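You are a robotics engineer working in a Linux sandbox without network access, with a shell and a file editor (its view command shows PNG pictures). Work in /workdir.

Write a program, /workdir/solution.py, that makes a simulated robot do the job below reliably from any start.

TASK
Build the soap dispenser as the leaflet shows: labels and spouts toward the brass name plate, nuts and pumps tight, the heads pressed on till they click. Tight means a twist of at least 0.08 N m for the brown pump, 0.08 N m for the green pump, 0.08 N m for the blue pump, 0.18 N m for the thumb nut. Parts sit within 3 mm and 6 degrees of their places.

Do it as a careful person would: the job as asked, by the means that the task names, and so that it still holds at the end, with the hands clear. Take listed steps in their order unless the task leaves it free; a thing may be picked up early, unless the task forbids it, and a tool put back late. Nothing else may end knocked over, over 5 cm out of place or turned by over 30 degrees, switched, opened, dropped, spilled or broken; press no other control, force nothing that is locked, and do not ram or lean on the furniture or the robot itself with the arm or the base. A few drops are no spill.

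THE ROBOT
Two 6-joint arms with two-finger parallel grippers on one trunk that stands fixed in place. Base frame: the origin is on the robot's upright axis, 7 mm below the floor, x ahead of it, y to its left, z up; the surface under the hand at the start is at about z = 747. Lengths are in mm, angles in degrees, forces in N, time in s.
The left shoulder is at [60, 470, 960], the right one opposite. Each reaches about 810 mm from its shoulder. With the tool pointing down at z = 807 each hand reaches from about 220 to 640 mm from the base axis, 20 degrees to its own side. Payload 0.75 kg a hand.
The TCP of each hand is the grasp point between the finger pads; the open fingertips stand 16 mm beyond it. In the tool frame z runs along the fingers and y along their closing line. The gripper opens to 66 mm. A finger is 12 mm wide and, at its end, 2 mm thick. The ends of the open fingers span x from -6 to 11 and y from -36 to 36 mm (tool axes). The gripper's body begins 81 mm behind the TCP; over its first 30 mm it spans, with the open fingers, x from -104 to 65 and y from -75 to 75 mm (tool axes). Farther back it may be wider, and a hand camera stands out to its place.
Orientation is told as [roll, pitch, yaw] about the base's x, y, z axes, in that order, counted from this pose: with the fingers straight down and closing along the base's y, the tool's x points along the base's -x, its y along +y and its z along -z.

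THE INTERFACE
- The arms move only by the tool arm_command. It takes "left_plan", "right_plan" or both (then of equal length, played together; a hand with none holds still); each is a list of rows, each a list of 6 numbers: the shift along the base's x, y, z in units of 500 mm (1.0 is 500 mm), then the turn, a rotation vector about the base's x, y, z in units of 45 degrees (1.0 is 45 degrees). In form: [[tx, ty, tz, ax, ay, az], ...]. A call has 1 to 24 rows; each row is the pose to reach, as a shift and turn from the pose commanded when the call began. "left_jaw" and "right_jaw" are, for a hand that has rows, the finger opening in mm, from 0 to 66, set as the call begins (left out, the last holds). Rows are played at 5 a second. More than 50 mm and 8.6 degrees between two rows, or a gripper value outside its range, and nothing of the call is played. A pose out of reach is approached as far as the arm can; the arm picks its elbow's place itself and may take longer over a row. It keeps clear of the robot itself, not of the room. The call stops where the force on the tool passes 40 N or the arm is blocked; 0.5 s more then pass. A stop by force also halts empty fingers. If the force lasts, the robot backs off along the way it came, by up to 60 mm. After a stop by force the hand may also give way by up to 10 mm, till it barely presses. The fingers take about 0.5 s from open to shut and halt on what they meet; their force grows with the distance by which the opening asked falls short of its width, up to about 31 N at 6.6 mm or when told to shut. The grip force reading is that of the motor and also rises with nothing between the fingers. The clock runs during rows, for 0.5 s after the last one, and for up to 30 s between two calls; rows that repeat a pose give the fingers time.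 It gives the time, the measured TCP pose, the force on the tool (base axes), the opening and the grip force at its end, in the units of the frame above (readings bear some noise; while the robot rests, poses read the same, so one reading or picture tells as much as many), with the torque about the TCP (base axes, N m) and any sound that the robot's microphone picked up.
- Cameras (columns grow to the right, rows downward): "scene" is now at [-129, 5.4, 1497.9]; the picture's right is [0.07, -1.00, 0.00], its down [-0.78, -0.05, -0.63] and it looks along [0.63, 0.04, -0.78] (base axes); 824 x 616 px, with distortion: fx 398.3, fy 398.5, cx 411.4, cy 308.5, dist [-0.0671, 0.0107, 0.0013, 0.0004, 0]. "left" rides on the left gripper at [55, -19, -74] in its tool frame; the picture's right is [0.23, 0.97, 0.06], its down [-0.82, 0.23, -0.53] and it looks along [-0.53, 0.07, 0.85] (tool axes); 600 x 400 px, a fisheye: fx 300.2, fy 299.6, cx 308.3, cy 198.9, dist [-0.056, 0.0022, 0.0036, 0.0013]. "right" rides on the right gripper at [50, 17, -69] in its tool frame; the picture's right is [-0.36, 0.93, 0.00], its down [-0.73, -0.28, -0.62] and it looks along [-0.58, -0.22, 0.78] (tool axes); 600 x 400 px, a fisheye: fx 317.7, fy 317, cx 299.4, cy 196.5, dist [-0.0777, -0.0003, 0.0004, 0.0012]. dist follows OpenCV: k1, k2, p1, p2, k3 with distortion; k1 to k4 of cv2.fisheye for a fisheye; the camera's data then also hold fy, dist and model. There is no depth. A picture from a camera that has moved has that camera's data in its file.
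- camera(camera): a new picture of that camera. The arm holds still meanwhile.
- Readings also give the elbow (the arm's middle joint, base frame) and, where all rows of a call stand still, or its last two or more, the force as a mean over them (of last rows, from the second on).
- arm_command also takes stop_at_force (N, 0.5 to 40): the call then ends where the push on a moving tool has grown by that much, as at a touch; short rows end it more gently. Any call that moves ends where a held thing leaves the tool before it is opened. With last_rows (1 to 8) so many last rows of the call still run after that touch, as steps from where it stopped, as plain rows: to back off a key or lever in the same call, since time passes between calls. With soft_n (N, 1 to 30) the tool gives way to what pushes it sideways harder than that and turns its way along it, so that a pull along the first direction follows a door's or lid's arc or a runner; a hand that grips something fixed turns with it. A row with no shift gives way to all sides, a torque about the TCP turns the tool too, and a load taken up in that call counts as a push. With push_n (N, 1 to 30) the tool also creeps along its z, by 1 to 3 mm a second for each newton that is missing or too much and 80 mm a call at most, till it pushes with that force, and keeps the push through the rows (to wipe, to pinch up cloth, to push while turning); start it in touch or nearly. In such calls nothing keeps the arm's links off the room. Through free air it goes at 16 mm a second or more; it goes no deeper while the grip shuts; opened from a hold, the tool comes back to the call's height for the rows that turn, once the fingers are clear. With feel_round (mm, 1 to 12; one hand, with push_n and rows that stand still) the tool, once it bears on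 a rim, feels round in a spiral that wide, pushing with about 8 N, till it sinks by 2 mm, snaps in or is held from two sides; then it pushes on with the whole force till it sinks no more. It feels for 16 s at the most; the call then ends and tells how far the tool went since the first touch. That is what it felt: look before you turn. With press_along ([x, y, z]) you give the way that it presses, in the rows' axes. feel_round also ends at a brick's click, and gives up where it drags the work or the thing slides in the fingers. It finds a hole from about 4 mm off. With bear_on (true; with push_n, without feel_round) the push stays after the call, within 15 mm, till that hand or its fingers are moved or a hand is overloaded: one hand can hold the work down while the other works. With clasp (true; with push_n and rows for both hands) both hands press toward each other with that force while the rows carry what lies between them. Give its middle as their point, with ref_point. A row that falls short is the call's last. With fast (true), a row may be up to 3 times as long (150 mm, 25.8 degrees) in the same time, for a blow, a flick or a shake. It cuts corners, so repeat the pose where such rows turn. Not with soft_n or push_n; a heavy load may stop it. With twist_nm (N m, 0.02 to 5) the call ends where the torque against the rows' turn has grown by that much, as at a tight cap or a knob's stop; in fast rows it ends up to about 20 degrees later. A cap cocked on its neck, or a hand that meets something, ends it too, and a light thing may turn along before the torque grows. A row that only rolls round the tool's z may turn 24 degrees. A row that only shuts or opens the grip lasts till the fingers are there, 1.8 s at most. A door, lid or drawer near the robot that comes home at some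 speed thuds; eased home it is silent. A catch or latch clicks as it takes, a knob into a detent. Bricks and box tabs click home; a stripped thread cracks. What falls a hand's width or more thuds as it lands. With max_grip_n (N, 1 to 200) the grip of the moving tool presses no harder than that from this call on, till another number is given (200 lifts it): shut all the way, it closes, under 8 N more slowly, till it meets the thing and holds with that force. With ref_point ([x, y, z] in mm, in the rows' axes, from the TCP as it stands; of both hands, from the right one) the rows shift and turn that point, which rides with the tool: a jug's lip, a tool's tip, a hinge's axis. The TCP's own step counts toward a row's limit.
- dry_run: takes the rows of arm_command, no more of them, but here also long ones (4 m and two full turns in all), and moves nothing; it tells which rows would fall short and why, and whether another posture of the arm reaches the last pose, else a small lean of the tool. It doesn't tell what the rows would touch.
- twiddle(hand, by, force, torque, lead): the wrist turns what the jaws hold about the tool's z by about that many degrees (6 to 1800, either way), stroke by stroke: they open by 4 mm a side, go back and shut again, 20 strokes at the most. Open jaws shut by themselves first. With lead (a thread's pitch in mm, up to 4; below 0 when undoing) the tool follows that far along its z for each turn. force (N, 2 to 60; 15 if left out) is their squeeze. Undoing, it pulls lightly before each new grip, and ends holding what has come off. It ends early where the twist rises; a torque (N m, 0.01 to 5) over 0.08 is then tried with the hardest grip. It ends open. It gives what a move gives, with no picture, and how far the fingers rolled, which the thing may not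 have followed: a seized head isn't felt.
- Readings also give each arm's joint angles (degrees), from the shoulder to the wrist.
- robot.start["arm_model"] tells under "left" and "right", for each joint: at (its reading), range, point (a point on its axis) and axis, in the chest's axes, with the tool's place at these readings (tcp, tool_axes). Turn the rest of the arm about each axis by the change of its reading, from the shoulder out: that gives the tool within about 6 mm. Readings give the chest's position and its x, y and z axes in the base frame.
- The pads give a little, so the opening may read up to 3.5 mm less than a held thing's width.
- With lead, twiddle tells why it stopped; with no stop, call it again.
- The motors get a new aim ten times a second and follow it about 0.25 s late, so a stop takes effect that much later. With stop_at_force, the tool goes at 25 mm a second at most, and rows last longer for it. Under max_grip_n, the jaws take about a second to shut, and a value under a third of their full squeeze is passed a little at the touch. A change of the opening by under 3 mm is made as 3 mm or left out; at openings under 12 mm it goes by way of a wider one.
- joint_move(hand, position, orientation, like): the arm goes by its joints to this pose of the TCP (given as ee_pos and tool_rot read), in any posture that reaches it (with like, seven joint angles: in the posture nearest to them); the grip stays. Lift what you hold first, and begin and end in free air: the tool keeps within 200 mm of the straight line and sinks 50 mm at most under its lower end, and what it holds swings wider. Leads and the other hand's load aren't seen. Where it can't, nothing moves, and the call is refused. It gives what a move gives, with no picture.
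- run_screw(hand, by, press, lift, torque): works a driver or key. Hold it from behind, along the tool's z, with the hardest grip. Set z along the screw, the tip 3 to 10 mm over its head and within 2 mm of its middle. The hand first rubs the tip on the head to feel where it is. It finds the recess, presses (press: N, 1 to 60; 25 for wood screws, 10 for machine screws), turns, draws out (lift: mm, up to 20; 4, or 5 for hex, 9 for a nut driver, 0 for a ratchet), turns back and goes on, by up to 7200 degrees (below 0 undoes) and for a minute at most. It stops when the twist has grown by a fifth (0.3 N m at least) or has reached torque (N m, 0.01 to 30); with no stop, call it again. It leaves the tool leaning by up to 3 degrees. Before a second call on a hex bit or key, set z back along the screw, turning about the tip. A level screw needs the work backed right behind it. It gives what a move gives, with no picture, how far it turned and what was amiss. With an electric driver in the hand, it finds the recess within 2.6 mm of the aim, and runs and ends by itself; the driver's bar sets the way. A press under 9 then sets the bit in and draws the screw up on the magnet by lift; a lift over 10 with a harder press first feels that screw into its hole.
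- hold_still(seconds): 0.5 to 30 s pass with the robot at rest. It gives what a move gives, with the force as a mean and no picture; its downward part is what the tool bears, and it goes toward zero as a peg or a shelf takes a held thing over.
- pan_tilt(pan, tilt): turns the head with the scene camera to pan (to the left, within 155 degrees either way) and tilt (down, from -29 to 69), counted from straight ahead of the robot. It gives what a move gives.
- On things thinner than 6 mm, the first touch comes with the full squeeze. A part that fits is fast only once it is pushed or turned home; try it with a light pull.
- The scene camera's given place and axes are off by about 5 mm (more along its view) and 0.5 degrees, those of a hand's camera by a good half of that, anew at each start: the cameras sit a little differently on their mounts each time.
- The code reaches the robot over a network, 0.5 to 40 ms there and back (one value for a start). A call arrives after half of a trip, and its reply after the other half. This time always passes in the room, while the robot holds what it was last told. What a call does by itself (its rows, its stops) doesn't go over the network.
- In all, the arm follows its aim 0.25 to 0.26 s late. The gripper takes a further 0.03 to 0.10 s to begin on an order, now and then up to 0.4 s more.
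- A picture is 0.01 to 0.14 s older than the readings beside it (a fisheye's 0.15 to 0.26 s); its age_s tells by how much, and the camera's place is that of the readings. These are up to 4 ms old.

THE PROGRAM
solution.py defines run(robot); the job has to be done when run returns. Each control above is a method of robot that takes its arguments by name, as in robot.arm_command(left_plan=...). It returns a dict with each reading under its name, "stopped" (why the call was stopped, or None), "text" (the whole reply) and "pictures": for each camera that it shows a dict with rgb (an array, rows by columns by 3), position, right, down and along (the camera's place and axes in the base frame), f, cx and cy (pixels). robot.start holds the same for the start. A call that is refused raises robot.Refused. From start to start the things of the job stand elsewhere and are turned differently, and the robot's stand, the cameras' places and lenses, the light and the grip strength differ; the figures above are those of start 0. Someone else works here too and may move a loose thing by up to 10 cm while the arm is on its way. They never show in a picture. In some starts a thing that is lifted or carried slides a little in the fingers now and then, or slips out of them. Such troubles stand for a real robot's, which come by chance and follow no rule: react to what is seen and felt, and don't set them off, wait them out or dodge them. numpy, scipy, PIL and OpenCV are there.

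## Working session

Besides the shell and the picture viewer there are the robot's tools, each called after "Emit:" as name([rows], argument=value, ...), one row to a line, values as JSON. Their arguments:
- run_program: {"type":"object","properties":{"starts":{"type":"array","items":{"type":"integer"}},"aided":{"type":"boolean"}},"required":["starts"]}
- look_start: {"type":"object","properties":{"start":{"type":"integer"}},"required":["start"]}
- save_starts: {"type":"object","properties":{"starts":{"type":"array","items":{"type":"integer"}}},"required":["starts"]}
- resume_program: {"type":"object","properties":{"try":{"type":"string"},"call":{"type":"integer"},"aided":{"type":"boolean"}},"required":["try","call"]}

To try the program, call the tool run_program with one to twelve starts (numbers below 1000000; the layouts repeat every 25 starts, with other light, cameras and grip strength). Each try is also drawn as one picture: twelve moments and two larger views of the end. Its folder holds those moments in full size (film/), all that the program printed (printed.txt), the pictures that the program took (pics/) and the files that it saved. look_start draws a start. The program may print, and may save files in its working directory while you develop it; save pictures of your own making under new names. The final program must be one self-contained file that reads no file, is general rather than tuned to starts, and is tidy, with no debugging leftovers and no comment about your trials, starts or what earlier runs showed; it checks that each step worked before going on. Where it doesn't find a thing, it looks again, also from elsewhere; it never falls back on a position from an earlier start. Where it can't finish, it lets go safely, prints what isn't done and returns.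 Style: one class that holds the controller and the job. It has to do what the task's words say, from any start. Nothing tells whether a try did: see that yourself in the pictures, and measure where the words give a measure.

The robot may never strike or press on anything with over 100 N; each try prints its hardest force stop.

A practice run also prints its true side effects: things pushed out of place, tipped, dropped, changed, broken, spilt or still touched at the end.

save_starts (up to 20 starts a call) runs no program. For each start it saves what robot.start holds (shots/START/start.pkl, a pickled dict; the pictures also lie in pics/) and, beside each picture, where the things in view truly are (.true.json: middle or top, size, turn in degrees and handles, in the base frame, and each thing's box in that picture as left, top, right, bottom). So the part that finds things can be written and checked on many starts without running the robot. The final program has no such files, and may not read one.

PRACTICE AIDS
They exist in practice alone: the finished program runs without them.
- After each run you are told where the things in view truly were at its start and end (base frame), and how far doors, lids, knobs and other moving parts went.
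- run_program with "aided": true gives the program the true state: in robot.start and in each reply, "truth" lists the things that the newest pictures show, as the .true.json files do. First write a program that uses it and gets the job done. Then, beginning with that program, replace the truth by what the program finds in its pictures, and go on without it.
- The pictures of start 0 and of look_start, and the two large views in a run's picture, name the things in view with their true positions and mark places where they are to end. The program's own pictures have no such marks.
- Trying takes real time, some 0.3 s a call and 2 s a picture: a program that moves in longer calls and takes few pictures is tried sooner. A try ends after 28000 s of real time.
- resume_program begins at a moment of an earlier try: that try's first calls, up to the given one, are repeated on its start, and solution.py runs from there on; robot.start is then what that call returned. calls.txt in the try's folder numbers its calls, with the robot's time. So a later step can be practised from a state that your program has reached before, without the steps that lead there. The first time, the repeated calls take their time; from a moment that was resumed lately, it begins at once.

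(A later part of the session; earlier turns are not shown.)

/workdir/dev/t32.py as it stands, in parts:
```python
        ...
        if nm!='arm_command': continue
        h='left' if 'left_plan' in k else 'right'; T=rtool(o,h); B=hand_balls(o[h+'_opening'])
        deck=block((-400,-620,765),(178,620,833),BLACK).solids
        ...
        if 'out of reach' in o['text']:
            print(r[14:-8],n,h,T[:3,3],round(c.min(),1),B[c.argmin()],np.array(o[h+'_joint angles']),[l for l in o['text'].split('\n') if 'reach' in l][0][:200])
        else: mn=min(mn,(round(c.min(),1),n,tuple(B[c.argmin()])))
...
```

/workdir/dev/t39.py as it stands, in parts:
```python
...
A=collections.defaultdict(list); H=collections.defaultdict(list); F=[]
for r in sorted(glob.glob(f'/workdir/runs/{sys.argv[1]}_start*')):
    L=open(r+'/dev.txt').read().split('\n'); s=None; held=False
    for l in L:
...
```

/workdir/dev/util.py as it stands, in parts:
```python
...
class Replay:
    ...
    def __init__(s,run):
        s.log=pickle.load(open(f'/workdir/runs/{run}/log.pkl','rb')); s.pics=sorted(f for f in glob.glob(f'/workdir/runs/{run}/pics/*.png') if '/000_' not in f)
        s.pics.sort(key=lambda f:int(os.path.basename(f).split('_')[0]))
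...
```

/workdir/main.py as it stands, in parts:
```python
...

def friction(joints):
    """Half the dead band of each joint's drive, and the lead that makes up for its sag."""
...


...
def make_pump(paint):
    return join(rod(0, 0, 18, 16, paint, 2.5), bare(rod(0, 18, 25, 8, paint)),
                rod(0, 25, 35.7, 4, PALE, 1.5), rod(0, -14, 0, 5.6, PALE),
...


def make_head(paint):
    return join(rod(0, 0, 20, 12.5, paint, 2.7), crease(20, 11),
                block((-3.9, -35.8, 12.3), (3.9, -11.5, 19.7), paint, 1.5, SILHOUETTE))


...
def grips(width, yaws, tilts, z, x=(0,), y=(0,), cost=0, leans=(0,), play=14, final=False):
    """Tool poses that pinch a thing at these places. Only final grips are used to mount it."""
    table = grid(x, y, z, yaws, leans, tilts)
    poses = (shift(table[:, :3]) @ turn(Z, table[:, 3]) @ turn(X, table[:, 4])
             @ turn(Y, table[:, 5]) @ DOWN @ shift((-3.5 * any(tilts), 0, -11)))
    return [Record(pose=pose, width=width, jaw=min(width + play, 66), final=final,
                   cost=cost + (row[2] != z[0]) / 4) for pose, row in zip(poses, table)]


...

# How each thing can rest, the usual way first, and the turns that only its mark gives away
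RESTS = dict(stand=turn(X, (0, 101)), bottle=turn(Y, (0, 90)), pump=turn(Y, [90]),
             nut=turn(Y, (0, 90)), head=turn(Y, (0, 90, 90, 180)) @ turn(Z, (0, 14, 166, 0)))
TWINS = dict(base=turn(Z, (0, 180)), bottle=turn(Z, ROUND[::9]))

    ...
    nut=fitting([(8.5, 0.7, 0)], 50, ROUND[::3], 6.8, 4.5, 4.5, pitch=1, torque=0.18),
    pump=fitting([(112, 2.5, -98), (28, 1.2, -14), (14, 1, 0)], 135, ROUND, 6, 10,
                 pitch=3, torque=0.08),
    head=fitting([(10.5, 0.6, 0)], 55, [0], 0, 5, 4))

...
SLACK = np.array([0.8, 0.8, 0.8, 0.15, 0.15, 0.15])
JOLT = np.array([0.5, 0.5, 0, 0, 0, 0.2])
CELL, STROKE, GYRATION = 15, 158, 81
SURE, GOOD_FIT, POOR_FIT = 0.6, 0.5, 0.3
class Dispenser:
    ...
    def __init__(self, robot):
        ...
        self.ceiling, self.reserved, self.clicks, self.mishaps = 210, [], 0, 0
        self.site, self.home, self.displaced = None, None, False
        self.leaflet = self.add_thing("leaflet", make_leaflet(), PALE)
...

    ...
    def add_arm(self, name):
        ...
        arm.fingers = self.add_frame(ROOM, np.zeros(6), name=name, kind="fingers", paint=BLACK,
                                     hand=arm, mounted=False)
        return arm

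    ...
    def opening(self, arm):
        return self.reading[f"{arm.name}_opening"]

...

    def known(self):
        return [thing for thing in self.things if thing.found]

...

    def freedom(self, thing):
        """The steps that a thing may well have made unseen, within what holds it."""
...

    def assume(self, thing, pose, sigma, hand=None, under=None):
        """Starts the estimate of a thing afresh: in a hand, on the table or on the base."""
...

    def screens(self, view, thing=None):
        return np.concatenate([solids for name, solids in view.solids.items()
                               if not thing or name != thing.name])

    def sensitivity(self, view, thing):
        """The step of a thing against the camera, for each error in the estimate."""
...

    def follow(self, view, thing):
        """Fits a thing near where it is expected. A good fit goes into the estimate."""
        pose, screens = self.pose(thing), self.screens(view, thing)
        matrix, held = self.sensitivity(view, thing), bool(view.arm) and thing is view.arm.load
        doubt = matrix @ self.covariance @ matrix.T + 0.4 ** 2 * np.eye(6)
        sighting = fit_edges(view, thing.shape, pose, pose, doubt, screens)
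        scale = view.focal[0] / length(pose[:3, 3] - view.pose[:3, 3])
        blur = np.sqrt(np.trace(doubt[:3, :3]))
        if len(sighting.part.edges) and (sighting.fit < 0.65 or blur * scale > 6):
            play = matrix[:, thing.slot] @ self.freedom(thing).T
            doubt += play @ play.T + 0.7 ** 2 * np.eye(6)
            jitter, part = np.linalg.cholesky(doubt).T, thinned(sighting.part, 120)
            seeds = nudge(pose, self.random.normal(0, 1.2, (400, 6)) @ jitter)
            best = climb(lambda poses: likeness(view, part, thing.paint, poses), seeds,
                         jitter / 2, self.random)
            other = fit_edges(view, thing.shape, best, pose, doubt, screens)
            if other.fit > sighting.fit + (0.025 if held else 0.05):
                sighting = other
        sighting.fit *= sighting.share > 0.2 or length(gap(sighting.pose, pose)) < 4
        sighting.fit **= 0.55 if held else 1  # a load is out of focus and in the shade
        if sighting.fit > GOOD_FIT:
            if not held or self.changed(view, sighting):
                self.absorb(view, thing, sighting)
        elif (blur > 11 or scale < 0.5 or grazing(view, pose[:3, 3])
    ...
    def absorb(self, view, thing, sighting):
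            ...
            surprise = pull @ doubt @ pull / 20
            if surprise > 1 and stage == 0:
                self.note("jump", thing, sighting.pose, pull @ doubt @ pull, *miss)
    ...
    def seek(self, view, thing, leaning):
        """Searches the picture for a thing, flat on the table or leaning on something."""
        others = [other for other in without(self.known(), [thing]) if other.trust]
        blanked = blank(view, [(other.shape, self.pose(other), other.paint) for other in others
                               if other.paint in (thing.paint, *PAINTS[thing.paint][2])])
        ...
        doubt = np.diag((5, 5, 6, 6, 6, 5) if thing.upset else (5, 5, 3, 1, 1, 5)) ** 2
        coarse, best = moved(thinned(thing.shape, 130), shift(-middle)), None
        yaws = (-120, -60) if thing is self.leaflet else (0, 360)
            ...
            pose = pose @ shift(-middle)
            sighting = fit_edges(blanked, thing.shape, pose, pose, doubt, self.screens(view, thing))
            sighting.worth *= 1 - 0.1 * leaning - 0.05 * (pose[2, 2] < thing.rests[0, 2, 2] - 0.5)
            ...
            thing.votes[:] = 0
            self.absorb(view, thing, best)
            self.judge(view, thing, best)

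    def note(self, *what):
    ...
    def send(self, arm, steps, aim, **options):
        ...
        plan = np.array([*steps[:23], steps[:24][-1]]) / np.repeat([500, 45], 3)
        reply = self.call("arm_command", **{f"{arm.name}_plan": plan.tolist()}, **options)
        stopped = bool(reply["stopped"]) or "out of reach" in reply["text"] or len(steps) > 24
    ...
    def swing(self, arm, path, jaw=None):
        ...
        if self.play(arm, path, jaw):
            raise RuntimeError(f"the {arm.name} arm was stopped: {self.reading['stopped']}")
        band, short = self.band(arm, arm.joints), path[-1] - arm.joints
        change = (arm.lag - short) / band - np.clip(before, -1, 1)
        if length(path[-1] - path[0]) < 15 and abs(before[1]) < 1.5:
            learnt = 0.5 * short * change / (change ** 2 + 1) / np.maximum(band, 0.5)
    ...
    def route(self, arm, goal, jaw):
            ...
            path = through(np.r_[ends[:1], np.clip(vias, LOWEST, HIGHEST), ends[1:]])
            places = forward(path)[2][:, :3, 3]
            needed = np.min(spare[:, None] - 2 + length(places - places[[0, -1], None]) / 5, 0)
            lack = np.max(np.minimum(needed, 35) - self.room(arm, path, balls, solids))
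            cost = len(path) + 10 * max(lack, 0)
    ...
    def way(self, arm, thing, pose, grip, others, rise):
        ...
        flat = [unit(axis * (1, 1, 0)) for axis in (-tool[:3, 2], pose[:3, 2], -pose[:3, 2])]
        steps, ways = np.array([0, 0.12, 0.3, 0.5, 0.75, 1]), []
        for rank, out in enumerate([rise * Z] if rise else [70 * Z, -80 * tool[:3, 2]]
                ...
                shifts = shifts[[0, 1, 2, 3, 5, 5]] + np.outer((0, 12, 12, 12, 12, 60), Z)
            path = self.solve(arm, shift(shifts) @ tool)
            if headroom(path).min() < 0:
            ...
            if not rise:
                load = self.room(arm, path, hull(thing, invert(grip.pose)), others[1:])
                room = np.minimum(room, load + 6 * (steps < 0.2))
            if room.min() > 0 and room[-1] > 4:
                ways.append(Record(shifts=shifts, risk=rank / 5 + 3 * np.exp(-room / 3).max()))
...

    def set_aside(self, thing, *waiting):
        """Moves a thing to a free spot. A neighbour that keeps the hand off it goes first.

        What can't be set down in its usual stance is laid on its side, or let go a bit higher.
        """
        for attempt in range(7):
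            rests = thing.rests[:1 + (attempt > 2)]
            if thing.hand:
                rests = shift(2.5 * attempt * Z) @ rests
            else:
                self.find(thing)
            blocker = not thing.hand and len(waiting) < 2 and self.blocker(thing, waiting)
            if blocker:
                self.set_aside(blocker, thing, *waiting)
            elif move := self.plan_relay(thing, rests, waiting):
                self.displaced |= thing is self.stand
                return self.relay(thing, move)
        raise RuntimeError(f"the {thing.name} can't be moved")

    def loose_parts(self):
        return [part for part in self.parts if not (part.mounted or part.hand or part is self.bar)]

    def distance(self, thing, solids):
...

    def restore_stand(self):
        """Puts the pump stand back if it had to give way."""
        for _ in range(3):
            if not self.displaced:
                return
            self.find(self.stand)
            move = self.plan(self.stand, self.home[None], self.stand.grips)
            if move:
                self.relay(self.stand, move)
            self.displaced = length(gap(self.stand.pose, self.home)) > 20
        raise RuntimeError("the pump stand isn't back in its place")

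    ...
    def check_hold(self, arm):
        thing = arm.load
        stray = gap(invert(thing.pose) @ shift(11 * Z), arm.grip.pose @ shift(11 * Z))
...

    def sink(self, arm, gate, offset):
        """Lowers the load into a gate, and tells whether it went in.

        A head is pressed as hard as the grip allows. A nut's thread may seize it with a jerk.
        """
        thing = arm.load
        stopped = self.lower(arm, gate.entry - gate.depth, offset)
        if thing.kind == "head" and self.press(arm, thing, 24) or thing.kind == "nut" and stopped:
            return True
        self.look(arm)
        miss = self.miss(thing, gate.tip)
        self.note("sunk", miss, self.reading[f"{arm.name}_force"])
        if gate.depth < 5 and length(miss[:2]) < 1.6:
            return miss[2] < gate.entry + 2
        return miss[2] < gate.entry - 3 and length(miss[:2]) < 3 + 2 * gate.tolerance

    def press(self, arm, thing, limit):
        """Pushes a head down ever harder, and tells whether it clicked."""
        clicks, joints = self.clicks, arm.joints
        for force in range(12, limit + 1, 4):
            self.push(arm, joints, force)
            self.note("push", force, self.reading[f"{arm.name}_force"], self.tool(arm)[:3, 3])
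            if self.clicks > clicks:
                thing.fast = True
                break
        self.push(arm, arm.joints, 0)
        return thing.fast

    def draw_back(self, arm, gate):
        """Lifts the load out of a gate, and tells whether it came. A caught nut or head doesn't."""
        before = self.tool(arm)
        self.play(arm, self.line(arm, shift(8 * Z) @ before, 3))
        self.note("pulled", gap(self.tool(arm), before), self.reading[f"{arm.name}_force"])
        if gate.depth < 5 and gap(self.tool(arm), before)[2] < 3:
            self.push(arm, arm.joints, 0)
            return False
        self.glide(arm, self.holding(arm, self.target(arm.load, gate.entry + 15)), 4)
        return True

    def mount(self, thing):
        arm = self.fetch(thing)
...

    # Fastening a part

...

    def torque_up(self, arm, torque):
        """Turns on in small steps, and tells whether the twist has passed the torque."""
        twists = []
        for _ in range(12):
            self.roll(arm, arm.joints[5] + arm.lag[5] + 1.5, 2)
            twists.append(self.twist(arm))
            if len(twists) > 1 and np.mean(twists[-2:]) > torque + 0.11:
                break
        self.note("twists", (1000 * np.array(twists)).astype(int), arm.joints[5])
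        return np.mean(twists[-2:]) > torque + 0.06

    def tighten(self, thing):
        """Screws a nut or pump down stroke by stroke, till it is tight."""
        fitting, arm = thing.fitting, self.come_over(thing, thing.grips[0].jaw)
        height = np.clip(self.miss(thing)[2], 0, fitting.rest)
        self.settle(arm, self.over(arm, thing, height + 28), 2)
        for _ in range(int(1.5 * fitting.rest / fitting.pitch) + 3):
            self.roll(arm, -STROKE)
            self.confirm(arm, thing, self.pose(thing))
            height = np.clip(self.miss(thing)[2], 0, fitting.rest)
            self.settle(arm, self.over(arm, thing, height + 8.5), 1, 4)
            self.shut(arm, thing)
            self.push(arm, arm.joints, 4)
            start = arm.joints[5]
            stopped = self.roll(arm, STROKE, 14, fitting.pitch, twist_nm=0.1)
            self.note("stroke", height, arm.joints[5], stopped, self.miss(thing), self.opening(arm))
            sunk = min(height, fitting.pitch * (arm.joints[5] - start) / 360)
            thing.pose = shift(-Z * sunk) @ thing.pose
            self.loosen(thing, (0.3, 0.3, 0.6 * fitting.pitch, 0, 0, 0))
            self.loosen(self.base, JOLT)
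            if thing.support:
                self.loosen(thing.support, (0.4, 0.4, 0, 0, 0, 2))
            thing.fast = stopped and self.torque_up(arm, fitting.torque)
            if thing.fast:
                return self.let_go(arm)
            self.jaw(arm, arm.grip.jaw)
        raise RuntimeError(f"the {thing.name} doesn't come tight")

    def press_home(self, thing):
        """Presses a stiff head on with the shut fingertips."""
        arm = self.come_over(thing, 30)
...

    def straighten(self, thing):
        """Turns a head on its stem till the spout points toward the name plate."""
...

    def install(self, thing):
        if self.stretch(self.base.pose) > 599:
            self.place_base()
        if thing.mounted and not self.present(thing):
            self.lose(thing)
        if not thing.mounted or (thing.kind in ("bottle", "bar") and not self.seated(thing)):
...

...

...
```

```bash
cd /workdir; for d in $(ls -d runs/03[569]_start* | sort -V); do r=$(basename $d); echo -n "${r/start/} "; ./lq $r | awk '/BEGIN/{p=$4} /twists/ && p=="nut"{$1="";$2="";$NF=""; printf "%s", $0}'; echo; done | tr -s ' '; ./lq 039_start30 480 600 | grep -e stroke -e twists -e BEGIN -e seated | cut -c1-140
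```

```text
035_0 [-31 109 198 210 230 248 215 323 342] [ 26 61 86 109 135 145 155 195 220 206 233 256] 
035_1 [-76 145 225 267 306 357] [-119 37 195 294 355] 
035_2 
035_3 
035_4 [ 40 109 146 121 183 185 182 233 275 245 295 314] [-158 79 222 293 281 342] 
035_5 
035_6 
035_7 
035_8 [ 38 194 250 267 311 277] [ 60 249 248 295 379] 
035_9 [-18 221 243 333 344] [ 92 118 99 138 158 150 150 153 157 186 241 302] 
035_10 [-84 101 243 316 368] [ 12 165 262 342] 
035_11 
036_12 [-59 138 164 215 181 291 304] [-63 166 197 245 323 333] 
036_13 [ -5 114 75 120 168 162 213 220 196 244 287 329] [111 130 91 115 197 218 227 257 268 248 298 298] 
036_14 [ 86 144 161 -13 87 156 166 168 215 171 238 291] [-52 125 113 204 256 300 337] 
036_15 [-21 209 188 238 298 328] [ 26 223 261 260 238 287 276 -12 47 66 139 128] [ 59 247 267 211 182 194 185 135 124 45 87 114] [ 0 266 245 205 144 185 185 175 114 11 104 154] [ 3 53 173 170 214 198 236 228 137 293 414] 
036_16 
036_17 [ 42 19 47 77 113 126 167 172 196 217 258 285] 
036_18 [ 20 46 54 120 95 111 164 156 245 214 319 259] [-175 53 152 255 292 276 371] 
036_19 [ 15 183 236 308 299] [ 79 219 248 221 270 270 310] 
036_20 [ 9 238 264 387] [-25 73 250 291 184 325 364] 
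036_21 [-58 145 188 221 244 354] [-82 78 180 307 351] 
036_22 [-114 115 234 256 325] [ 32 72 111 112 120 142 158 170 179 210 159 173] [-161 82 128 169 229 249 277 329] 
036_23 [137 57 65 97 122 134 184 204 224 253 233 273] [-156 -4 138 217 187 230 268 354] 
039_27 [-176 65 154 228 236 263 305 298] [-101 147 248 364] 
039_28 [-50 184 236 385] [ 72 77 54 84 155 106 173 203 156 215 227 244] [-81 112 161 19 53 -38 -13 -9 71 199 -5 103] [ 8 212 262 302 296] 
039_30 [-16 148 235 286 329] [ 31 146 133 143 169 181 103 156 154 195 242 233] [125 184 125 262 123 211 160 213 269 7 -13 -39] [ 32 13 23 13 32 31 20 36 37 20 -17 19] [-60 11 52 50 49 51 1 27 64 -21 103 53] [-71 26 275 522] 
039_31 
039_32 [ 2 205 234 216 315 269] [-23 178 216 276 287 388] 
039_33 [ 86 66 154 122 83 68 113 54 152 163 211 288] [ -2 232 287 288 318] 
039_35 [ 27 83 120 138 113 164 180 189 230 251 300 323] [-86 118 254 284 233 363] 
039_41 [-68 114 247 271 296 360] [-22 60 56 148 170 191 185 189 210 236 294 242] 
039_42 [ 35 123 192 203 253 345] [-12 195 286 331] 
039_47 [ 66 75 64 162 165 164 163 230 291 252 283 303] [-74 155 215 249 276 382] 
039_49 [ 64 63 109 67 126 174 153 194 213 215 226 271] [-78 114 218 269 299 261 344] 
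039_61 [-44 92 251 372] [-163 149 308 328] 
[480] stroke 2.6 157.5 False [-0.57 -0.51 2.58 0.75 0.34 -4.71] 25.1
[486] stroke 1.6 157.0 False [-0.88 -0.52 1.57 0.78 0.44 -5.06] 24.4
[492] stroke 0.8 112.0 True [-0.85 -0.62 0.82 0.9 0.48 -5.3 ] 24.6
[504] twists [ 31 146 133 143 169 181 103 156 154 195 242 233] 127.7
[516] stroke 0.4 -155.7 True [-0.84 -0.97 0.41 0.87 0.69 -5.34] 23.1
[528] twists [125 184 125 262 123 211 160 213 269 7 -13 -39] -138.6
[538] stroke 3.3 -148.4 True [-7.06 5.23 3.32 0.9 0.71 -5.47] 0.0
[550] twists [ 32 13 23 13 32 31 20 36 37 20 -17 19] -130.8
[559] stroke 2.9 -136.8 True [-8.25 6.8 2.86 0.88 0.88 -5.42] 13.7
[571] twists [-60 11 52 50 49 51 1 27 64 -21 103 53] -119.2
[583] stroke 3.4 -125.3 True [-8.67 7.27 3.41 0.89 0.89 -5.44] 21.1
[587] twists [-71 26 275 522] -124.8
[590] seated second nut [-9.11 7.71 2.76 0.93 0.88 -5.42] 84 84
[592] seated second nut [-9.86 7.19 2.22 0.91 0.88 -5.38] 87 87
[592] BEGIN brown pump t 959.7
```

```bash
cd /workdir/dev; cat > t40.py <<'E'
from util import *
import re
for r in sorted(glob.glob(f'/workdir/runs/{sys.argv[1]}_start*')):
    try: log={l[0]:l for l in pickle.load(open(r+'/log.pkl','rb'))}
    except Exception: continue
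    for l in open(r+'/dev.txt'):
        if 'BEGIN' in l: p=l.split()[3]
        if 'twists' in l and p==sys.argv[2]:
            n=int(l[1:l.index(']')]); tw=[int(x) for x in l.split('[')[2].split(']')[0].split()]
            h='left' if 'left_plan' in log[n][2] else 'right'; O=[log[k][3] for k in range(n-len(tw),n+1)]
            R=rtool(O[-1],h)[:3,:3]
            print(os.path.basename(r).replace('start',''),n,h[0],len(tw),max(tw),'op',O[0][h+'_opening'],O[-1][h+'_opening'],'grip',O[-1][h+'_grasp_force'],'j6 %.1f'%(O[-1][h+'_joint angles'][-1]-O[0][h+'_joint angles'][-1]),'F',(np.array(O[-1][h+'_force'])@R).round())
E
python t40.py '03[69]' nut | sort -k4,4n | awk '{printf "%s |", $0; if (NR%2==0) print ""}' | tr -s ' '
```

```text
036_20 388 r 4 387 op 24.6 24.6 grip 24.9 j6 2.5 F [-5. -2. -0.] |039_27 568 l 4 364 op 24.5 24.5 grip 32.6 j6 -2.0 F [-6. -7. 2.] |
039_28 287 l 4 385 op 24.8 24.6 grip 29.0 j6 -2.2 F [-0. -1. 0.] |039_30 587 l 4 522 op 21.1 21.1 grip 33.2 j6 -0.5 F [ 0. 1. -2.] |
039_42 521 l 4 331 op 24.7 24.4 grip 32.6 j6 -2.1 F [-1. 1. 2.] |039_61 478 r 4 372 op 24.6 24.6 grip 32.8 j6 2.1 F [1. 4. 0.] |
039_61 584 r 4 328 op 24.6 24.6 grip 33.1 j6 2.0 F [ 4. 5. -4.] |036_19 438 r 5 308 op 24.6 24.6 grip 32.6 j6 4.0 F [ 1. 2. -4.] |
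036_21 507 l 5 351 op 24.8 24.8 grip 24.2 j6 -3.2 F [-1. 0. 1.] |036_22 544 l 5 325 op 25.0 24.7 grip 25.1 j6 -3.1 F [ 5. 2. -1.] |
039_28 464 l 5 302 op 24.8 24.6 grip 29.6 j6 -4.0 F [ 4. -1. -1.] |039_30 401 r 5 329 op 24.6 24.4 grip 32.8 j6 3.9 F [-2. -3. 0.] |
039_33 451 l 5 318 op 24.7 24.5 grip 33.1 j6 -3.6 F [-0. -2. 1.] |036_12 557 l 6 333 op 24.8 24.8 grip 29.2 j6 -5.2 F [-0. -1. -0.] |
036_15 335 l 6 328 op 24.5 24.5 grip 27.0 j6 -5.3 F [ 4. 4. -0.] |036_21 410 r 6 354 op 24.8 24.8 grip 23.6 j6 4.7 F [-0. 1. -1.] |
039_32 470 r 6 315 op 24.6 24.6 grip 30.0 j6 5.3 F [2. 6. 0.] |039_32 578 r 6 388 op 24.8 24.6 grip 30.6 j6 5.1 F [1. 4. 1.] |
039_35 473 l 6 363 op 24.8 24.5 grip 32.8 j6 -4.6 F [-0. 1. -0.] |039_41 462 l 6 360 op 24.5 24.2 grip 31.9 j6 -4.3 F [-1. -3. 1.] |
039_42 411 r 6 345 op 24.4 24.4 grip 32.9 j6 5.1 F [-2. -3. -0.] |039_47 640 l 6 382 op 24.6 24.6 grip 33.0 j6 -4.5 F [ 3. 3. -0.] |
036_12 435 l 7 304 op 24.8 24.8 grip 29.5 j6 -6.6 F [ 5. 7. -3.] |036_14 509 l 7 337 op 24.8 24.8 grip 27.7 j6 -6.1 F [-2. -1. -0.] |
036_18 601 r 7 371 op 24.8 24.6 grip 29.1 j6 5.6 F [-6. -8. 3.] |036_19 549 r 7 310 op 24.6 24.6 grip 32.7 j6 7.1 F [ 0. 2. -0.] |
036_20 485 l 7 364 op 24.6 24.6 grip 25.0 j6 -6.4 F [ 2. 3. -0.] |039_49 524 r 7 344 op 25.0 24.6 grip 23.1 j6 6.3 F [-0. -1. 1.] |
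036_22 692 r 8 329 op 25.0 24.7 grip 25.1 j6 7.4 F [ 6. -3. -0.] |036_23 616 l 8 354 op 24.8 24.5 grip 31.8 j6 -6.9 F [-7. -4. -0.] |
039_27 445 l 8 305 op 24.9 24.5 grip 33.3 j6 -7.4 F [ 2. 2. -1.] |036_15 496 r 11 414 op 23.9 22.0 grip 27.1 j6 12.7 F [ 1. 1. -0.] |
036_13 423 r 12 329 op 24.8 24.3 grip 31.7 j6 14.7 F [-1. 0. 1.] |036_13 562 l 12 298 op 24.5 24.4 grip 31.8 j6 -15.3 F [-3. -2. 0.] |
036_14 416 l 12 291 op 25.2 24.8 grip 28.0 j6 -15.6 F [-7. -5. 0.] |036_15 440 r 12 287 op 24.8 23.9 grip 27.2 j6 16.2 F [ 6. -7. -3.] |
036_15 459 r 12 267 op 25.4 24.5 grip 27.0 j6 15.9 F [-8. 6. -0.] |036_15 477 r 12 266 op 25.4 24.5 grip 26.9 j6 15.9 F [ 2. 0. -2.] |
036_17 378 l 12 285 op 25.0 24.6 grip 30.8 j6 -15.1 F [-1. 5. 2.] |036_18 505 r 12 319 op 24.6 24.6 grip 29.2 j6 16.0 F [-0. 2. 1.] |
036_22 676 r 12 210 op 25.0 24.7 grip 25.2 j6 16.2 F [-7. -4. -0.] |036_23 456 l 12 273 op 24.8 24.5 grip 31.8 j6 -15.8 F [-4. -4. 0.] |
039_28 428 l 12 244 op 24.6 24.6 grip 29.0 j6 -16.0 F [4. 3. 0.] |039_28 448 l 12 199 op 23.9 21.6 grip 29.3 j6 -15.3 F [-7. 9. 7.] |
039_30 504 l 12 242 op 24.6 24.4 grip 33.4 j6 -15.8 F [-4. -4. 4.] |039_30 528 l 12 269 op 23.1 0.0 grip 26.3 j6 -17.0 F [-3. 3. 1.] |
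039_30 550 l 12 37 op 0.0 0.0 grip 25.2 j6 -17.5 F [ 6. -4. -1.] |039_30 571 l 12 103 op 13.7 0.0 grip 25.4 j6 -17.6 F [-0. 0. 0.] |
039_33 343 r 12 288 op 25.1 24.5 grip 32.7 j6 15.6 F [-3. 2. -1.] |039_35 347 r 12 323 op 24.5 24.5 grip 33.3 j6 15.6 F [ 0. 0. -0.] |
039_41 574 l 12 294 op 25.1 24.5 grip 32.1 j6 -15.2 F [ 2. 1. -0.] |039_47 509 l 12 303 op 24.6 24.6 grip 33.1 j6 -15.9 F [ 6. 8. -5.] |
039_49 431 r 12 271 op 25.0 24.6 grip 23.1 j6 15.6 F [ 0. -0. 0.] |
```

```bash
cd /workdir/dev; cat > t41.py <<'E'
from util import *
import re
allF=[]
for r in sorted(glob.glob(f'/workdir/runs/{sys.argv[1]}_start*')):
    try: log=pickle.load(open(r+'/log.pkl','rb'))
    except Exception: continue
    ev=[(int(m[1]),m[2]) for l in open(r+'/dev.txt') if (m:=re.match(r'\[(\d+)\] (move|gripped|line|sunk|pulled|push|stroke|twists|seated|site|TROUBLE)',l))]
    out=[]
    for n,nm,k,o in log:
        if nm!='arm_command' or ('30' in r[-2:] and n>700): continue
        h='left' if 'left_plan' in k else 'right'; F=np.array(o[h+'_force'])
        nxt=next(((m,w) for m,w in ev if m>=n),(0,'')); prv=([e for e in ev if e[0]<n] or [(0,'')])[-1]
        if nxt[1] in('push','twists') or (nxt[1]=='sunk' and nxt[0]-n<3) or nxt[1]=='site' and prv[1]=='gripped': continue
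        allF.append(np.r_[F[2],length(F)])
        if abs(F[2])>13 or length(F)>20: out.append(f'{n}{prv[1][:2]}>{nxt[1][:2]}:{F[2]:.0f}/{length(F):.0f}')
    print(os.path.basename(r).replace('start',''),*out[:14])
allF=np.array(allF); print(len(allF),np.percentile(allF,[.1,1,50,99,99.9],axis=0).T)
E
python t41.py '03[69]'
```

```text
036_12 142gr>mo:17/17 359gr>li:-0/22 467mo>gr:-6/23 473gr>li:-6/23 682gr>mo:16/17
036_13 72mo>gr:-6/21 141mo>gr:-2/21 180gr>li:5/21 705mo>gr:-4/21 707mo>gr:-4/22 715mo>gr:-5/21 744li>li:2/22 778li>li:2/21 860li>li:-0/20 862li>li:0/20 1113gr>li:-5/20
036_14 66gr>mo:14/17 114gr>mo:20/21 173gr>mo:20/21 329li>li:-1/21 333li>li:-1/22 693li>li:0/22
036_15 777gr>li:2/21 779li>li:2/21 837gr>li:1/21
036_16
036_17 273mo>gr:14/17 286gr>li:-0/21 292li>TR:-1/20
036_18 105gr>mo:-6/22 106gr>mo:-3/22 177mo>TR:24/27
036_19 89gr>mo:14/18 247mo>gr:-1/20 268mo>gr:-1/23 269mo>gr:-2/22 275mo>gr:-0/20 279gr>li:-2/21 318gr>li:-2/24 321li>li:-0/23 323li>li:-1/24 846gr>mo:-7/21 881gr>li:1/24 882gr>li:1/22
036_20 587gr>li:2/20 745gr>li:-4/20
036_21 68mo>TR:-5/20 69mo>TR:-6/20 72mo>TR:-6/20 243gr>mo:-1/22 297li>li:-1/25 299li>li:-0/24 301li>li:1/22 303li>li:-1/22 312su>se:-1/22 712gr>mo:17/18
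036_22 51mo>gr:-2/22 52mo>gr:-2/23 75mo>gr:-5/23 80gr>mo:-5/21 98mo>gr:-6/21 155gr>mo:-5/21 158gr>mo:-2/22 174mo>gr:1/20 176mo>gr:-6/24 177mo>gr:-1/24 240mo>gr:-1/21 294mo>gr:-3/20 302mo>gr:-3/21 314li>li:-1/20
036_23 187mo>gr:-2/22 191mo>gr:-3/23 196gr>li:-2/21 340TR>mo:15/15 638gr>mo:14/15 842gr>mo:16/16 1075mo>gr:-4/20 1082gr>li:-2/21 1090li>li:2/21 1092li>li:0/21 1094li>li:1/21 1117li>li:2/21 1119li>li:2/20
039_27 137gr>mo:-5/21 180gr>mo:-2/24 181gr>mo:-1/20 588gr>mo:-4/22 622li>li:1/23 624li>li:-0/21 869gr>li:-7/21 946li>li:2/21 948li>li:0/22
039_28 596gr>mo:14/18
039_30 656su>TR:19/19 657su>TR:32/33 696gr>TR:-1/21
039_31
039_32 57gr>mo:17/19 164gr>mo:14/17 340mo>gr:-6/21 346mo>gr:11/22 955gr>li:1/20 960li>li:0/21
039_33 362mo>gr:-5/23 894gr>li:-7/21 1093mo>gr:-5/24 1100mo>gr:-6/22 1101mo>gr:0/23 1104gr>li:-3/23
039_35 395gr>li:-4/20 678mo>TR:28/28 707li>li:1/20 736su>st:1/20
039_41 262mo>gr:-2/23 270mo>gr:-0/23 598li>li:3/21 600li>li:2/23 718gr>mo:13/13 740li>li:1/22 854li>li:2/21 985mo>gr:-5/24 1143gr>li:2/24 1144gr>li:2/21 1148li>li:1/21 1150li>li:0/20
039_42 89gr>mo:15/16 303li>li:-2/21 310li>li:-2/20 805gr>li:0/21 808li>li:1/20
039_47 70mo>gr:-6/23 76gr>mo:-7/21 78gr>mo:-3/22 167gr>mo:2/20 184mo>gr:-4/22 189mo>gr:-4/24 191mo>gr:-4/24 192mo>gr:-0/25 290mo>gr:-3/20 660gr>li:2/24 732mo>gr:-5/20
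039_49 66mo>gr:-0/21 94mo>gr:-2/22 96mo>gr:-2/22 665li>li:14/18 667li>li:17/17 669li>li:18/22 671li>li:20/20 673li>li:21/21 675li>li:23/23
039_61 90mo>gr:-1/22 239mo>gr:-2/20 305mo>gr:-4/24 307mo>gr:-4/25 311mo>gr:3/21 315gr>mo:-2/22
15003 [[-8.9  -7.    0.4   8.1  15.7 ]
 [ 0.37  0.91  6.06 19.81 23.71]]
```

```bash
cd /workdir; cat /tmp/a.txt /tmp/b.txt | tr -s ' '; cp -r src /tmp/src_before; ./e <<'E'
sub('src/10_geometry.py','''def friction(joints):''','''def refined(path, times):
    """The same path in so many times as many steps."""
    steps = np.linspace(path[:-1], path[1:], times, endpoint=False, axis=1)
    return np.concatenate([*steps, path[-1:]])


def friction(joints):''')
sub('src/20_shapes.py','rod(0, 0, 18, 16, paint, 2.5)','rod(0, 0, 18, 16.15, paint, 2.5)')
sub('src/20_shapes.py','rod(0, 0, 20, 12.5, paint, 2.7)','rod(0, 0, 20, 12.42, paint, 2.7)')
sub('src/40_hand.py','''    """Tool poses that pinch a thing at these places. Only final grips are used to mount it."""
''','''    """Tool poses that pinch a thing at these places.

    Only final grips are used to mount it. Those that keep the camera high aim best.
    """
''')
sub('src/40_hand.py','''                   cost=cost + (row[2] != z[0]) / 4) for pose, row in zip(poses, table)]''','''                   cost=cost + (row[2] != z[0]) / 4 + final * max(-row[5], 0) / 25)
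            for pose, row in zip(poses, table)]''')
sub('src/40_hand.py','''and the turns that only its mark gives away''','''and the turns that keep its outline''')
sub('src/40_hand.py','TWINS = dict(base=turn(Z, (0, 180)), ','TWINS = dict(base=turn(Z, (0, 180)), stand=turn(Z, (0, 180)), ')
sub('src/40_hand.py','[(112, 2.5, -98), (28, 1.2, -14)','[(112, 2.5, -98), (91, 4, -98), (28, 1.2, -14)')
sub('src/40_hand.py','55, [0], 0, 5, 4))','55, [0], 5, 5, 4))')
sub('src/50_state.py','JOLT = np.array([0.5, 0.5, 0, 0, 0, 0.2])\n','')
sub('src/50_state.py','self.site, self.home, self.displaced = None, None, False','self.site = self.home = None')
between('src/50_state.py','    def freedom(self','    def assume(self','''    def freedom(self, thing, reach=1):
        """The steps that a thing may well have made unseen, within what holds it."""
        if thing.hand:
            swing = leverage(ROOM, shift(11 * Z), thing.pose[:3, 3])[:, 4] * 6 * reach
            spin = np.r_[0, 0, 0, thing.pose[:3, 2]] * 10 * (thing.kind == "head")
            return np.r_[4 * np.eye(6)[[0, 2]], [swing, spin]] * (thing.kind != "fingers")
        if thing.mounted:
            return np.diag([0.5, 0.5, 1, 0, 0, 8 if thing.kind == "head" else 2 * (not thing.round)])
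        tipped = 3 * bool(thing.upset)
        return np.diag([2.5 * reach, 2.5 * reach, tipped, tipped, tipped, 3 * np.sqrt(reach)])

    def jolt(self, size):
        """Allows for the base and its parts having shifted under the hand."""
        self.loosen(self.base, (size, size, 0, 0, 0, size / 2))
        for part in self.riders(self.base):
            self.loosen(part, self.freedom(part) * (0.5, 0.5, 0, 0, 0, 0.3))

''')
sub('src/50_state.py','''    def known(self):''','''    def riders(self, thing):
        """The parts that are done and make one body with a thing."""
        return [part for part in self.parts if part.done and thing is self.base]

    def whole(self, thing):
        return join(thing.shape, *[moved(part.shape, part.pose) for part in self.riders(thing)])

    def known(self):''')
between('src/55_seeing.py','    def screens(self','    def sensitivity','''    def screens(self, view, thing=None):
        own = [part.name for part in [thing, *self.riders(thing)] if part]
        return np.concatenate([solids for name, solids in view.solids.items() if name not in own])

''')
between('src/55_seeing.py','    def follow(self','        sighting.fit *= sighting.share','''    def follow(self, view, thing):
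        """Fits a thing near where it is expected. A good fit goes into the estimate."""
        def search(samples, reach, lead):
            play = matrix[:, thing.slot] @ self.freedom(thing, reach).T
            wider, samples = doubt + play @ play.T + 0.7 ** 2 * np.eye(6), thinned(samples, 120)
            jitter = np.linalg.cholesky(wider).T
            seeds = nudge(pose, self.random.normal(0, 1.2, (400, 6)) @ jitter)
            best = climb(lambda poses: likeness(view, samples, thing.paint, poses), seeds,
                         jitter / 2, self.random)
            other = fit_edges(view, body, best, pose, wider, screens)
            return other if other.fit > sighting.fit + lead else sighting

        pose, body, screens = self.pose(thing), self.whole(thing), self.screens(view, thing)
        matrix, held = self.sensitivity(view, thing), bool(view.arm) and thing is view.arm.load
        doubt = matrix @ self.covariance @ matrix.T + 0.4 ** 2 * np.eye(6)
        sighting = fit_edges(view, body, pose, pose, doubt, screens)
        scale = view.focal[0] / length(pose[:3, 3] - view.pose[:3, 3])
        blur = np.sqrt(np.trace(doubt[:3, :3]))
        if len(sighting.part.edges) and (sighting.fit < 0.65 or blur * scale > 6):
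            sighting = search(sighting.part, 1, 0.025 if held else 0.05)
            if sighting.fit < 0.45 and not thing.mounted and (scale > 1.5 or thing is self.base):
                sighting = search(body if held else sighting.part, 6, 0.12)
''')
sub('src/55_seeing.py','''            if surprise > 1 and stage == 0:''','''            if surprise > 1 and stage == 0 and not thing.done:''')
sub('src/50_state.py','hand=arm, mounted=False)','hand=arm, mounted=False, done=False)')
sub('src/55_seeing.py','''        others = [other for other in without(self.known(), [thing]) if other.trust]
''','''        body, before = self.whole(thing), thing.pose
        others = [other for other in without(self.known(), [thing, *self.riders(thing)])
                  if other.trust]
''')
sub('src/55_seeing.py','moved(thinned(thing.shape, 130), shift(-middle))','moved(thinned(body, 130), shift(-middle))')
sub('src/55_seeing.py','fit_edges(blanked, thing.shape, pose','fit_edges(blanked, body, pose')
sub('src/55_seeing.py','''            self.absorb(view, thing, best)
''','''            self.absorb(view, thing, best)
            thing.pose = max(thing.pose @ thing.twins, key=lambda pose: pose[:, 0] @ before[:, 0])
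''')
sub('src/60_moving.py','''            raise RuntimeError(f"the {arm.name} arm was stopped: {self.reading['stopped']}")
''','''            raise RuntimeError(f"the {arm.name} arm was stopped: {self.reading['stopped']}")
        if self.reading[f"{arm.name}_force"][2] > 15:
            raise RuntimeError(f"the {arm.name} hand has come down on something")
''')
sub('src/60_moving.py','''            places = forward(path)[2][:, :3, 3]
''','''            places = forward(refined(path, 3))[2][:, :3, 3]
''')
sub('src/60_moving.py','35) - self.room(arm, path, balls, solids))','35) - self.room(arm, refined(path, 3), balls, solids))')
between('src/70_handling.py','        steps, ways = np.array','            path = self.solve(arm, shift(shifts) @ tool)','''        direct = [70 * Z, -80 * tool[:3, 2]] + [130 * pose[:3, 2]] * int(0.2 < pose[2, 2] < 0.98)
        outs, ways = direct + [size * axis for size in (70, 150) for axis in flat], []
        for rank, out in enumerate([rise * Z] if rise else outs):
            shifts = np.outer((0, 0.12, 0.3, 0.5, 0.75, 1), out)
            if rank >= len(direct):
                shifts = shifts[[0, 1, 2, 3, 5, 5]] + np.outer((0, 12, 12, 12, 12, 60), Z)
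''')
between('src/70_handling.py','                load = self.room(arm, path, hull(thing, inv','            if room.min() > 0 and','''                track = refined(np.r_[shifts, shifts[-1:] + 45 * Z], 4)
                load = clearance(others[1:], hull(thing, pose)[:, :3] + track[:, None]).min(-1)
                load += np.where(length(track) < 20, 3, -3)
                room = np.minimum(room, load[1:].reshape(-1, 4).min(-1))
''')
between('src/70_handling.py','    def set_aside(self','    def loose_parts','''    def set_aside(self, thing, *waiting):
        """Moves a thing to a free spot. A neighbour that keeps the hand off it goes first.

        What can't be set down in its usual stance is laid on its side, or let go a bit higher,
        or at last set down as it hangs.
        """
        for attempt in range(7):
            rests = thing.rests[:1 + (attempt > 2)]
            if not thing.hand:
                self.find(thing)
            elif attempt < 6:
                rests = shift(3 * attempt * Z) @ rests
            else:
                rests = grounded(thing.shape, shift(-self.pose(thing)[None, :3, 3]) @ self.pose(thing))
            blocker = not thing.hand and len(waiting) < 2 and self.blocker(thing, waiting)
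            if blocker:
                self.set_aside(blocker, thing, *waiting)
            elif move := self.plan_relay(thing, rests, waiting):
                return self.relay(thing, move)
        raise RuntimeError(f"the {thing.name} can't be moved")

''')
s=open('src/70_handling.py').read(); s=s[:s.index('    def restore_stand')]+'''    def restore_stand(self):
        """Puts the pump stand back if it has been moved."""
        for _ in range(4):
            self.find(self.stand)
            if length(gap(self.stand.pose, self.home)) < 22:
                return
            move = self.plan(self.stand, self.home[None], self.stand.grips)
            if move:
                self.relay(self.stand, move)
        raise RuntimeError("the pump stand isn't back in its place")
'''; open('src/70_handling.py','w').write(s)
between('src/80_job.py','    def sink(self','    # Fastening a part','''    def sink(self, arm, gate, offset):
        """Lowers the load into a gate, and tells whether it went in.

        A head takes a light push. A nut hardly sinks, but its thread may seize it with a jerk.
        """
        thing = arm.load
        stopped = self.lower(arm, gate.entry - gate.depth, offset)
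        if thing.kind == "head":
            self.press(arm, thing, (12, 15))
        if thing.fast or (thing.kind == "nut" and stopped):
            return True
        self.look(arm)
        miss = self.miss(thing, gate.tip)
        self.note("sunk", miss, self.reading[f"{arm.name}_force"])
        if thing.kind == "nut" and length(miss[:2]) < 1.6:
            return miss[2] < gate.entry + 2
        return (miss[2] < gate.entry - gate.depth / 2 and length(miss[:2]) < 3 + 2 * gate.tolerance
                and length(miss[3:5]) < 9)

    def press(self, arm, thing, forces):
        """Pushes a head down ever harder till it clicks. Tells whether it gave way instead."""
        clicks, joints, start = self.clicks, arm.joints, self.tool(arm)
        for force in forces:
            self.push(arm, joints, force)
            self.note("push", force, self.reading[f"{arm.name}_force"], self.tool(arm)[:3, 3])
            thing.fast, gone = self.clicks > clicks, length(gap(self.tool(arm), start)[:3]) > 11
            if thing.fast or gone:
                break
        self.push(arm, arm.joints, 0)
        return gone and not thing.fast

    def draw_back(self, arm, gate):
        """Lifts the load out of a gate, and tells whether it came. A caught nut or head doesn't."""
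        before = self.tool(arm)
        self.play(arm, self.line(arm, shift(11 * Z) @ before, 3))
        self.note("pulled", gap(self.tool(arm), before), self.reading[f"{arm.name}_force"])
        if gate.depth < 5 and gap(self.tool(arm), before)[2] < 3:
            self.push(arm, arm.joints, 0)
            return False
        self.glide(arm, self.holding(arm, self.target(arm.load, gate.entry + 15)), 4)
        return True

    def mount(self, thing):
        """Puts a part on its seat. Further tries vary the aim where the camera is least sure."""
        arm = self.fetch(thing)
        away = unit(gap(self.pose(thing), self.tool(arm) @ arm.camera.pose)[:3] * (1, 1, 0))
        for gate in thing.fitting.gates:
            for distance in (0, 0, 1.2, -1.2, 2.4, -2.4):
                offset = distance * (away + self.random.normal(0, 0.3) * np.cross(Z, away))
                self.line_up(arm, gate, offset)
                if self.sink(arm, gate, offset) or not self.draw_back(arm, gate):
                    break
            else:
                raise RuntimeError(f"the {thing.name} won't go in")
        if gate.depth > 5:
            self.lower(arm, thing.fitting.rest)
        elif thing.kind == "head" and not thing.fast:
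            self.press(arm, thing, (16, 20, 24))
        self.leave(arm)

    def leave(self, arm, doubt=1):
        """Lets go of a part in its place."""
        thing = arm.load
        rest = invert(self.base.pose) @ self.target(thing, thing.fitting.rest * (not thing.fast))
        self.jolt(1)
        self.release(arm, rest, doubt * np.array([1, 1, 1, 0.5, 0.5, 5]), self.base)

''')
between('src/80_job.py','    def torque_up(self','    def straighten','''    def torque_up(self, arm, torque):
        """Turns on in small steps, well past the torque or till the part begins to roll out of
        the fingers, and tells the highest twist."""
        twists, opening = [0], max(self.opening(arm), arm.grip.width - 2.5)
        while (len(twists) < 22 and arm.joints[5] < 172 and self.opening(arm) > opening - 1
               and np.mean(twists[-2:]) < torque + 0.11):
            self.roll(arm, arm.joints[5] + arm.lag[5] + 1.5, 2)
            twists.append(self.twist(arm))
        self.note("twists", (1000 * np.array(twists)).astype(int), arm.joints[5])
        self.jolt(2)
        return np.convolve(twists, (0.5, 0.5)).max()

    def tighten(self, thing):
        """Screws a nut or pump down stroke by stroke, till it is tight.

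        Once it is snug, it is taken nearer the middle of the pads, off the wrist's axis.
        """
        fitting, arm = thing.fitting, self.come_over(thing, thing.grips[0].jaw)
        height, twist = np.clip(self.miss(thing)[2], 0, fitting.rest), 0
        self.settle(arm, self.over(arm, thing, height + 28), 2)
        for _ in range(int(1.5 * fitting.rest / fitting.pitch) + 3):
            self.roll(arm, -STROKE)
            self.confirm(arm, thing, self.pose(thing))
            height = np.clip(self.miss(thing)[2], 0, fitting.rest)
            aside = shift(-2.5 * X * (twist > 0.12))
            self.settle(arm, self.over(arm, thing, height + 8.5) @ aside, 1, 4)
            self.shut(arm, thing)
            self.push(arm, arm.joints, 4)
            start = arm.joints[5]
            stopped = twist > 0.12 or self.roll(arm, STROKE, 14, fitting.pitch, twist_nm=0.1)
            self.note("stroke", height, arm.joints[5], stopped, self.miss(thing), self.opening(arm))
            sunk = min(height, fitting.pitch * (arm.joints[5] - start) / 360)
            thing.pose = shift(-Z * sunk) @ thing.pose
            self.loosen(thing, (0.3, 0.3, 0.6 * fitting.pitch, 0, 0, 0))
            self.jolt(0.5)
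            twist = self.torque_up(arm, fitting.torque) if stopped else 0
            thing.fast = twist > fitting.torque + 0.07
            if thing.fast:
                return self.let_go(arm)
            self.jaw(arm, arm.grip.jaw)
        raise RuntimeError(f"the {thing.name} doesn't come tight")

    def press_home(self, thing):
        """Presses a stiff head on with the shut fingertips."""
        arm = self.come_over(thing, 30)
        for level in (55, 45):
            self.settle(arm, self.over(arm, thing, level) @ shift(-3.6 * X), 1, 5)
            self.look(arm)
        self.jaw(arm, 6)
        self.play(arm, self.line(arm, self.over(arm, thing, 30) @ shift(-3.6 * X), 2))
        if self.press(arm, thing, range(12, 41, 4)):
            self.lose(thing)
        self.loosen(thing, (0.5, 0.5, 8, 1, 1, 2))
        self.jolt(2)
        self.retreat(arm)
        self.let_go(arm)
        if not thing.fast:
            raise RuntimeError(f"the {thing.name} didn't click")

''')
between('src/80_job.py','    def install(self','        if thing.fitting.pitch and not','''    def install(self, thing):
        self.find(self.base)
        if self.stretch(self.base.pose) > 599:
            self.place_base()
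        if thing.mounted and not self.present(thing):
            self.lose(thing)
        in_place = self.engaged if thing.fitting.rest else self.seated
        if not thing.mounted or not (thing.fast or in_place(thing)):
            self.mount(thing)
''')
sub('src/80_job.py','abs(self.miss(thing)[5]) > 3:','abs(self.miss(thing)[5]) > 2.5:')
between('src/80_job.py','    def engaged(self','                if not arm.load:','''    def engaged(self, thing):
        """Whether a part is down on its seat, where a thread may have caught it."""
        miss = self.miss(thing)
        return thing.fitting and length(miss[:2]) < 5 and miss[2] < thing.fitting.rest + 4

    def recover(self):
        """Gets the hands free and clear after a mishap."""
        for arm in self.arms:
            if arm.grip and (arm.load or not arm.parked):
                thing, empty = arm.load, self.opening(arm) < 4.5
                self.push(arm, arm.joints, 0)
                self.jolt(3)
                empty = self.opening(arm) < 4.5
                if thing and empty and length(self.miss(thing)[:2]) > 12:
                    self.lose(thing)
                    arm.load = None
                elif thing and (empty or self.engaged(thing)):
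                    self.leave(arm, 3)
''')
sub('src/80_job.py','thing, empty = arm.load, self.opening(arm) < 4.5','thing = arm.load')
E
grep -n 'JOLT\|displaced' src/*; ./build.sh; python -m pyflakes main.py 2>/dev/null
```

```text
035_start0 [] [ 2.56 -1.35 -3.39] rB:[-2.4 1.53 0.06 90.34] 
035_start1 [] [-0.55 1.6 -3.04] rH:0.65
035_start10 [] [-3.72 -4.11 -2.53] lf:[ 7.05 2.24 -1.74 -0.03] rB:[ -0.28 1.37 0.13 179.45] bB:[-3.7 -5.39 0.08 -1.08] gH:0.61 bH:0.64
035_start11 [] [-2.06 1.2 -2.4 ] lf:[ 5.07 -2.83 0.13 -1.21] bH:0.61
035_start2 ['blue pump:MISSING'] [-5.82 -2.15 -2.4 ] bP:0.00
035_start3 [] [ 2.93 -4.29 -3.28] bH:0.62 2N:0.62
035_start4 [] [10. 2.9 0.38] lf:[ 7.67 1.52 -0.08 -0.49] bH:0.63
035_start5 [] [-1.36 -0.6 -1.64] lf:[ 3.94 -0.43 0.94 0.31] gB:[ 0.56 -2.12 -0.01 -5.89] 
035_start6 [] [-3.55 -2.56 -1.64] lf:[3.6 0.6 0.35 0.32] rB:[ -0.16 0.24 -0.05 -90.73] gB:[-0.62 0.51 -0.06 88.81] gH:0.61 bH:0.65
035_start7 [] [ 0.52 -2.64 -0.67] lf:[ 4.11 -0.4 0.25 -0.84] bB:[ 0.1 1.56 0.07 -178.65] rH:0.59 gH:0.61
035_start8 [] [ 3.13 3.23 -5.65] bB:[-2.98 3.79 0.02 0.29] rH:0.65
035_start9 [] [-1.57 -0.27 -3.22] lf:[3.67 0.05 0.68 0.22] rB:[-0.01 -0.31 0. 88.85] rH:0.65 gH:0.65
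036_start12 [] [ 0.06 0.26 -2.18] bB:[ -1.24 0.55 0. -88.42] bP:0.55 rH:0.54 gH:0.57
036_start13 [] [-2.72 -0.69 -4.09] lf:[ 3.76 0.66 1.97 -0.39] st:0.64 rH:0.65
036_start14 [] [ 2.68 1.43 -2.5 ] lf:[ 6.48 -0.77 0.78 -1.05] rB:[ 0.28 1.79 0.02 90.12] 
036_start15 [] [ 0.74 -2.48 -2.92] 
036_start16 ['green pump:MISSING'] [ 2.5 -3.32 -3.15] lf:[ 5.78 -0.07 0.62 0.2 ] rB:[ 0.79 0.05 0. 88.85] gP:0.00
036_start17 [] [ 1.9 -0.99 -3.45] 2N:0.64
036_start18 [] [ 2.46 0.37 -3.88] lf:[ 4. 0.44 1.56 -0.09] bP:0.61 gH:0.63 2N:0.64
036_start19 [] [ 0.4 0.92 -2.71] gH:0.64
036_start20 [] [-0.92 -5.29 -3.5 ] lf:[5.12 0.1 1.53 0.3 ] bB:[ 0.16 0.86 0.14 179.55] 
036_start21 [] [ 1.38 5.01 -0.51] bar:[-4.4 0.58 0.01 0.76] rB:[-3.66 0.66 -0.08 1.38] gB:[-4.83 2.6 0.09 -0.12] bB:[-5.16 0. 0.05 0.73] 
036_start22 [] [ 0.01 2.58 -3.24] gP:0.51 gH:0.56
036_start23 [] [ 2.75 1. -3.24] gB:[-3.8 1.52 0. 0.21] gP:0.62
039_start27 ['blue pump:MISSING'] [-5.98 1.96 -2.37] bB:[-3.66 0.55 -0. 7.52] bP:0.00
039_start28 [] [ 7.02 -4.68 -1.79] 
039_start30 ['blue pump:MISSING'] [-2.49 1.25 -1.97] lf:[ 5.12 -1.3 -0.7 0.15] gB:[ 0.62 -1.39 -0.05 -4.08] bB:[ 0.64 -0.06 0.03 -6.87] gP:[ 91.48 282.89 -0.52 0. ] gP:0.00 bP:0.00
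039_start31 ['blue pump:MISSING'] [-1.48 0.06 -0.59] gB:[-0.72 0.85 0.06 90.46] bP:0.00
039_start32 [] [ 2.07 2.92 -2.33] lf:[ 4.72 1.15 0.03 -0.3 ] gB:[-0.78 4.45 -0.1 1.65] rH:0.62 gH:0.63
039_start33 [] [ 4.48 4.17 -4.56] lf:[4.73 5.2 1.08 0.15] bar:[12.64 62.86 0.09 0.35] gB:[-2.8 4.45 0. -0.18] bB:[-2.11 4.3 -0. -1.89] bH:0.63
039_start35 [] [-1.67 2.32 -2.64] rB:[ -4.08 1.61 0.11 -179.48] 
039_start41 [] [ 1.83 -1.73 -2.99] lf:[ 9.66 -2.18 -0.53 -0.4 ] rB:[ 0.86 1.19 0.07 93.18] bB:[ 2.64 3.26 -0.05 6.25] gP:0.62
039_start42 [] [-3.03 -2.09 1.23] lf:[ 4.87 -2.64 0.06 -0.43] base:[-2.59 -6.35 0. -0.41] st:[-9.3 0.63 0.03 -0.95] gP:[-10.17 1.92 -0.38 0. ] bP:[-3.94 -8.51 -0.45 0. ] gH:[-11.01 1.28 0.02 -0.85] bH:[-4. -5.28 -0.01 -0.31] 1N:[-10.26 2.28 0.06 0. ] gH:0.63 2N:0.63
039_start47 [] [-1.68 2.81 -3.32] lf:[ 4.68 -0.36 1.23 -0.39] gP:0.62 gH:0.51 bH:0.65
```

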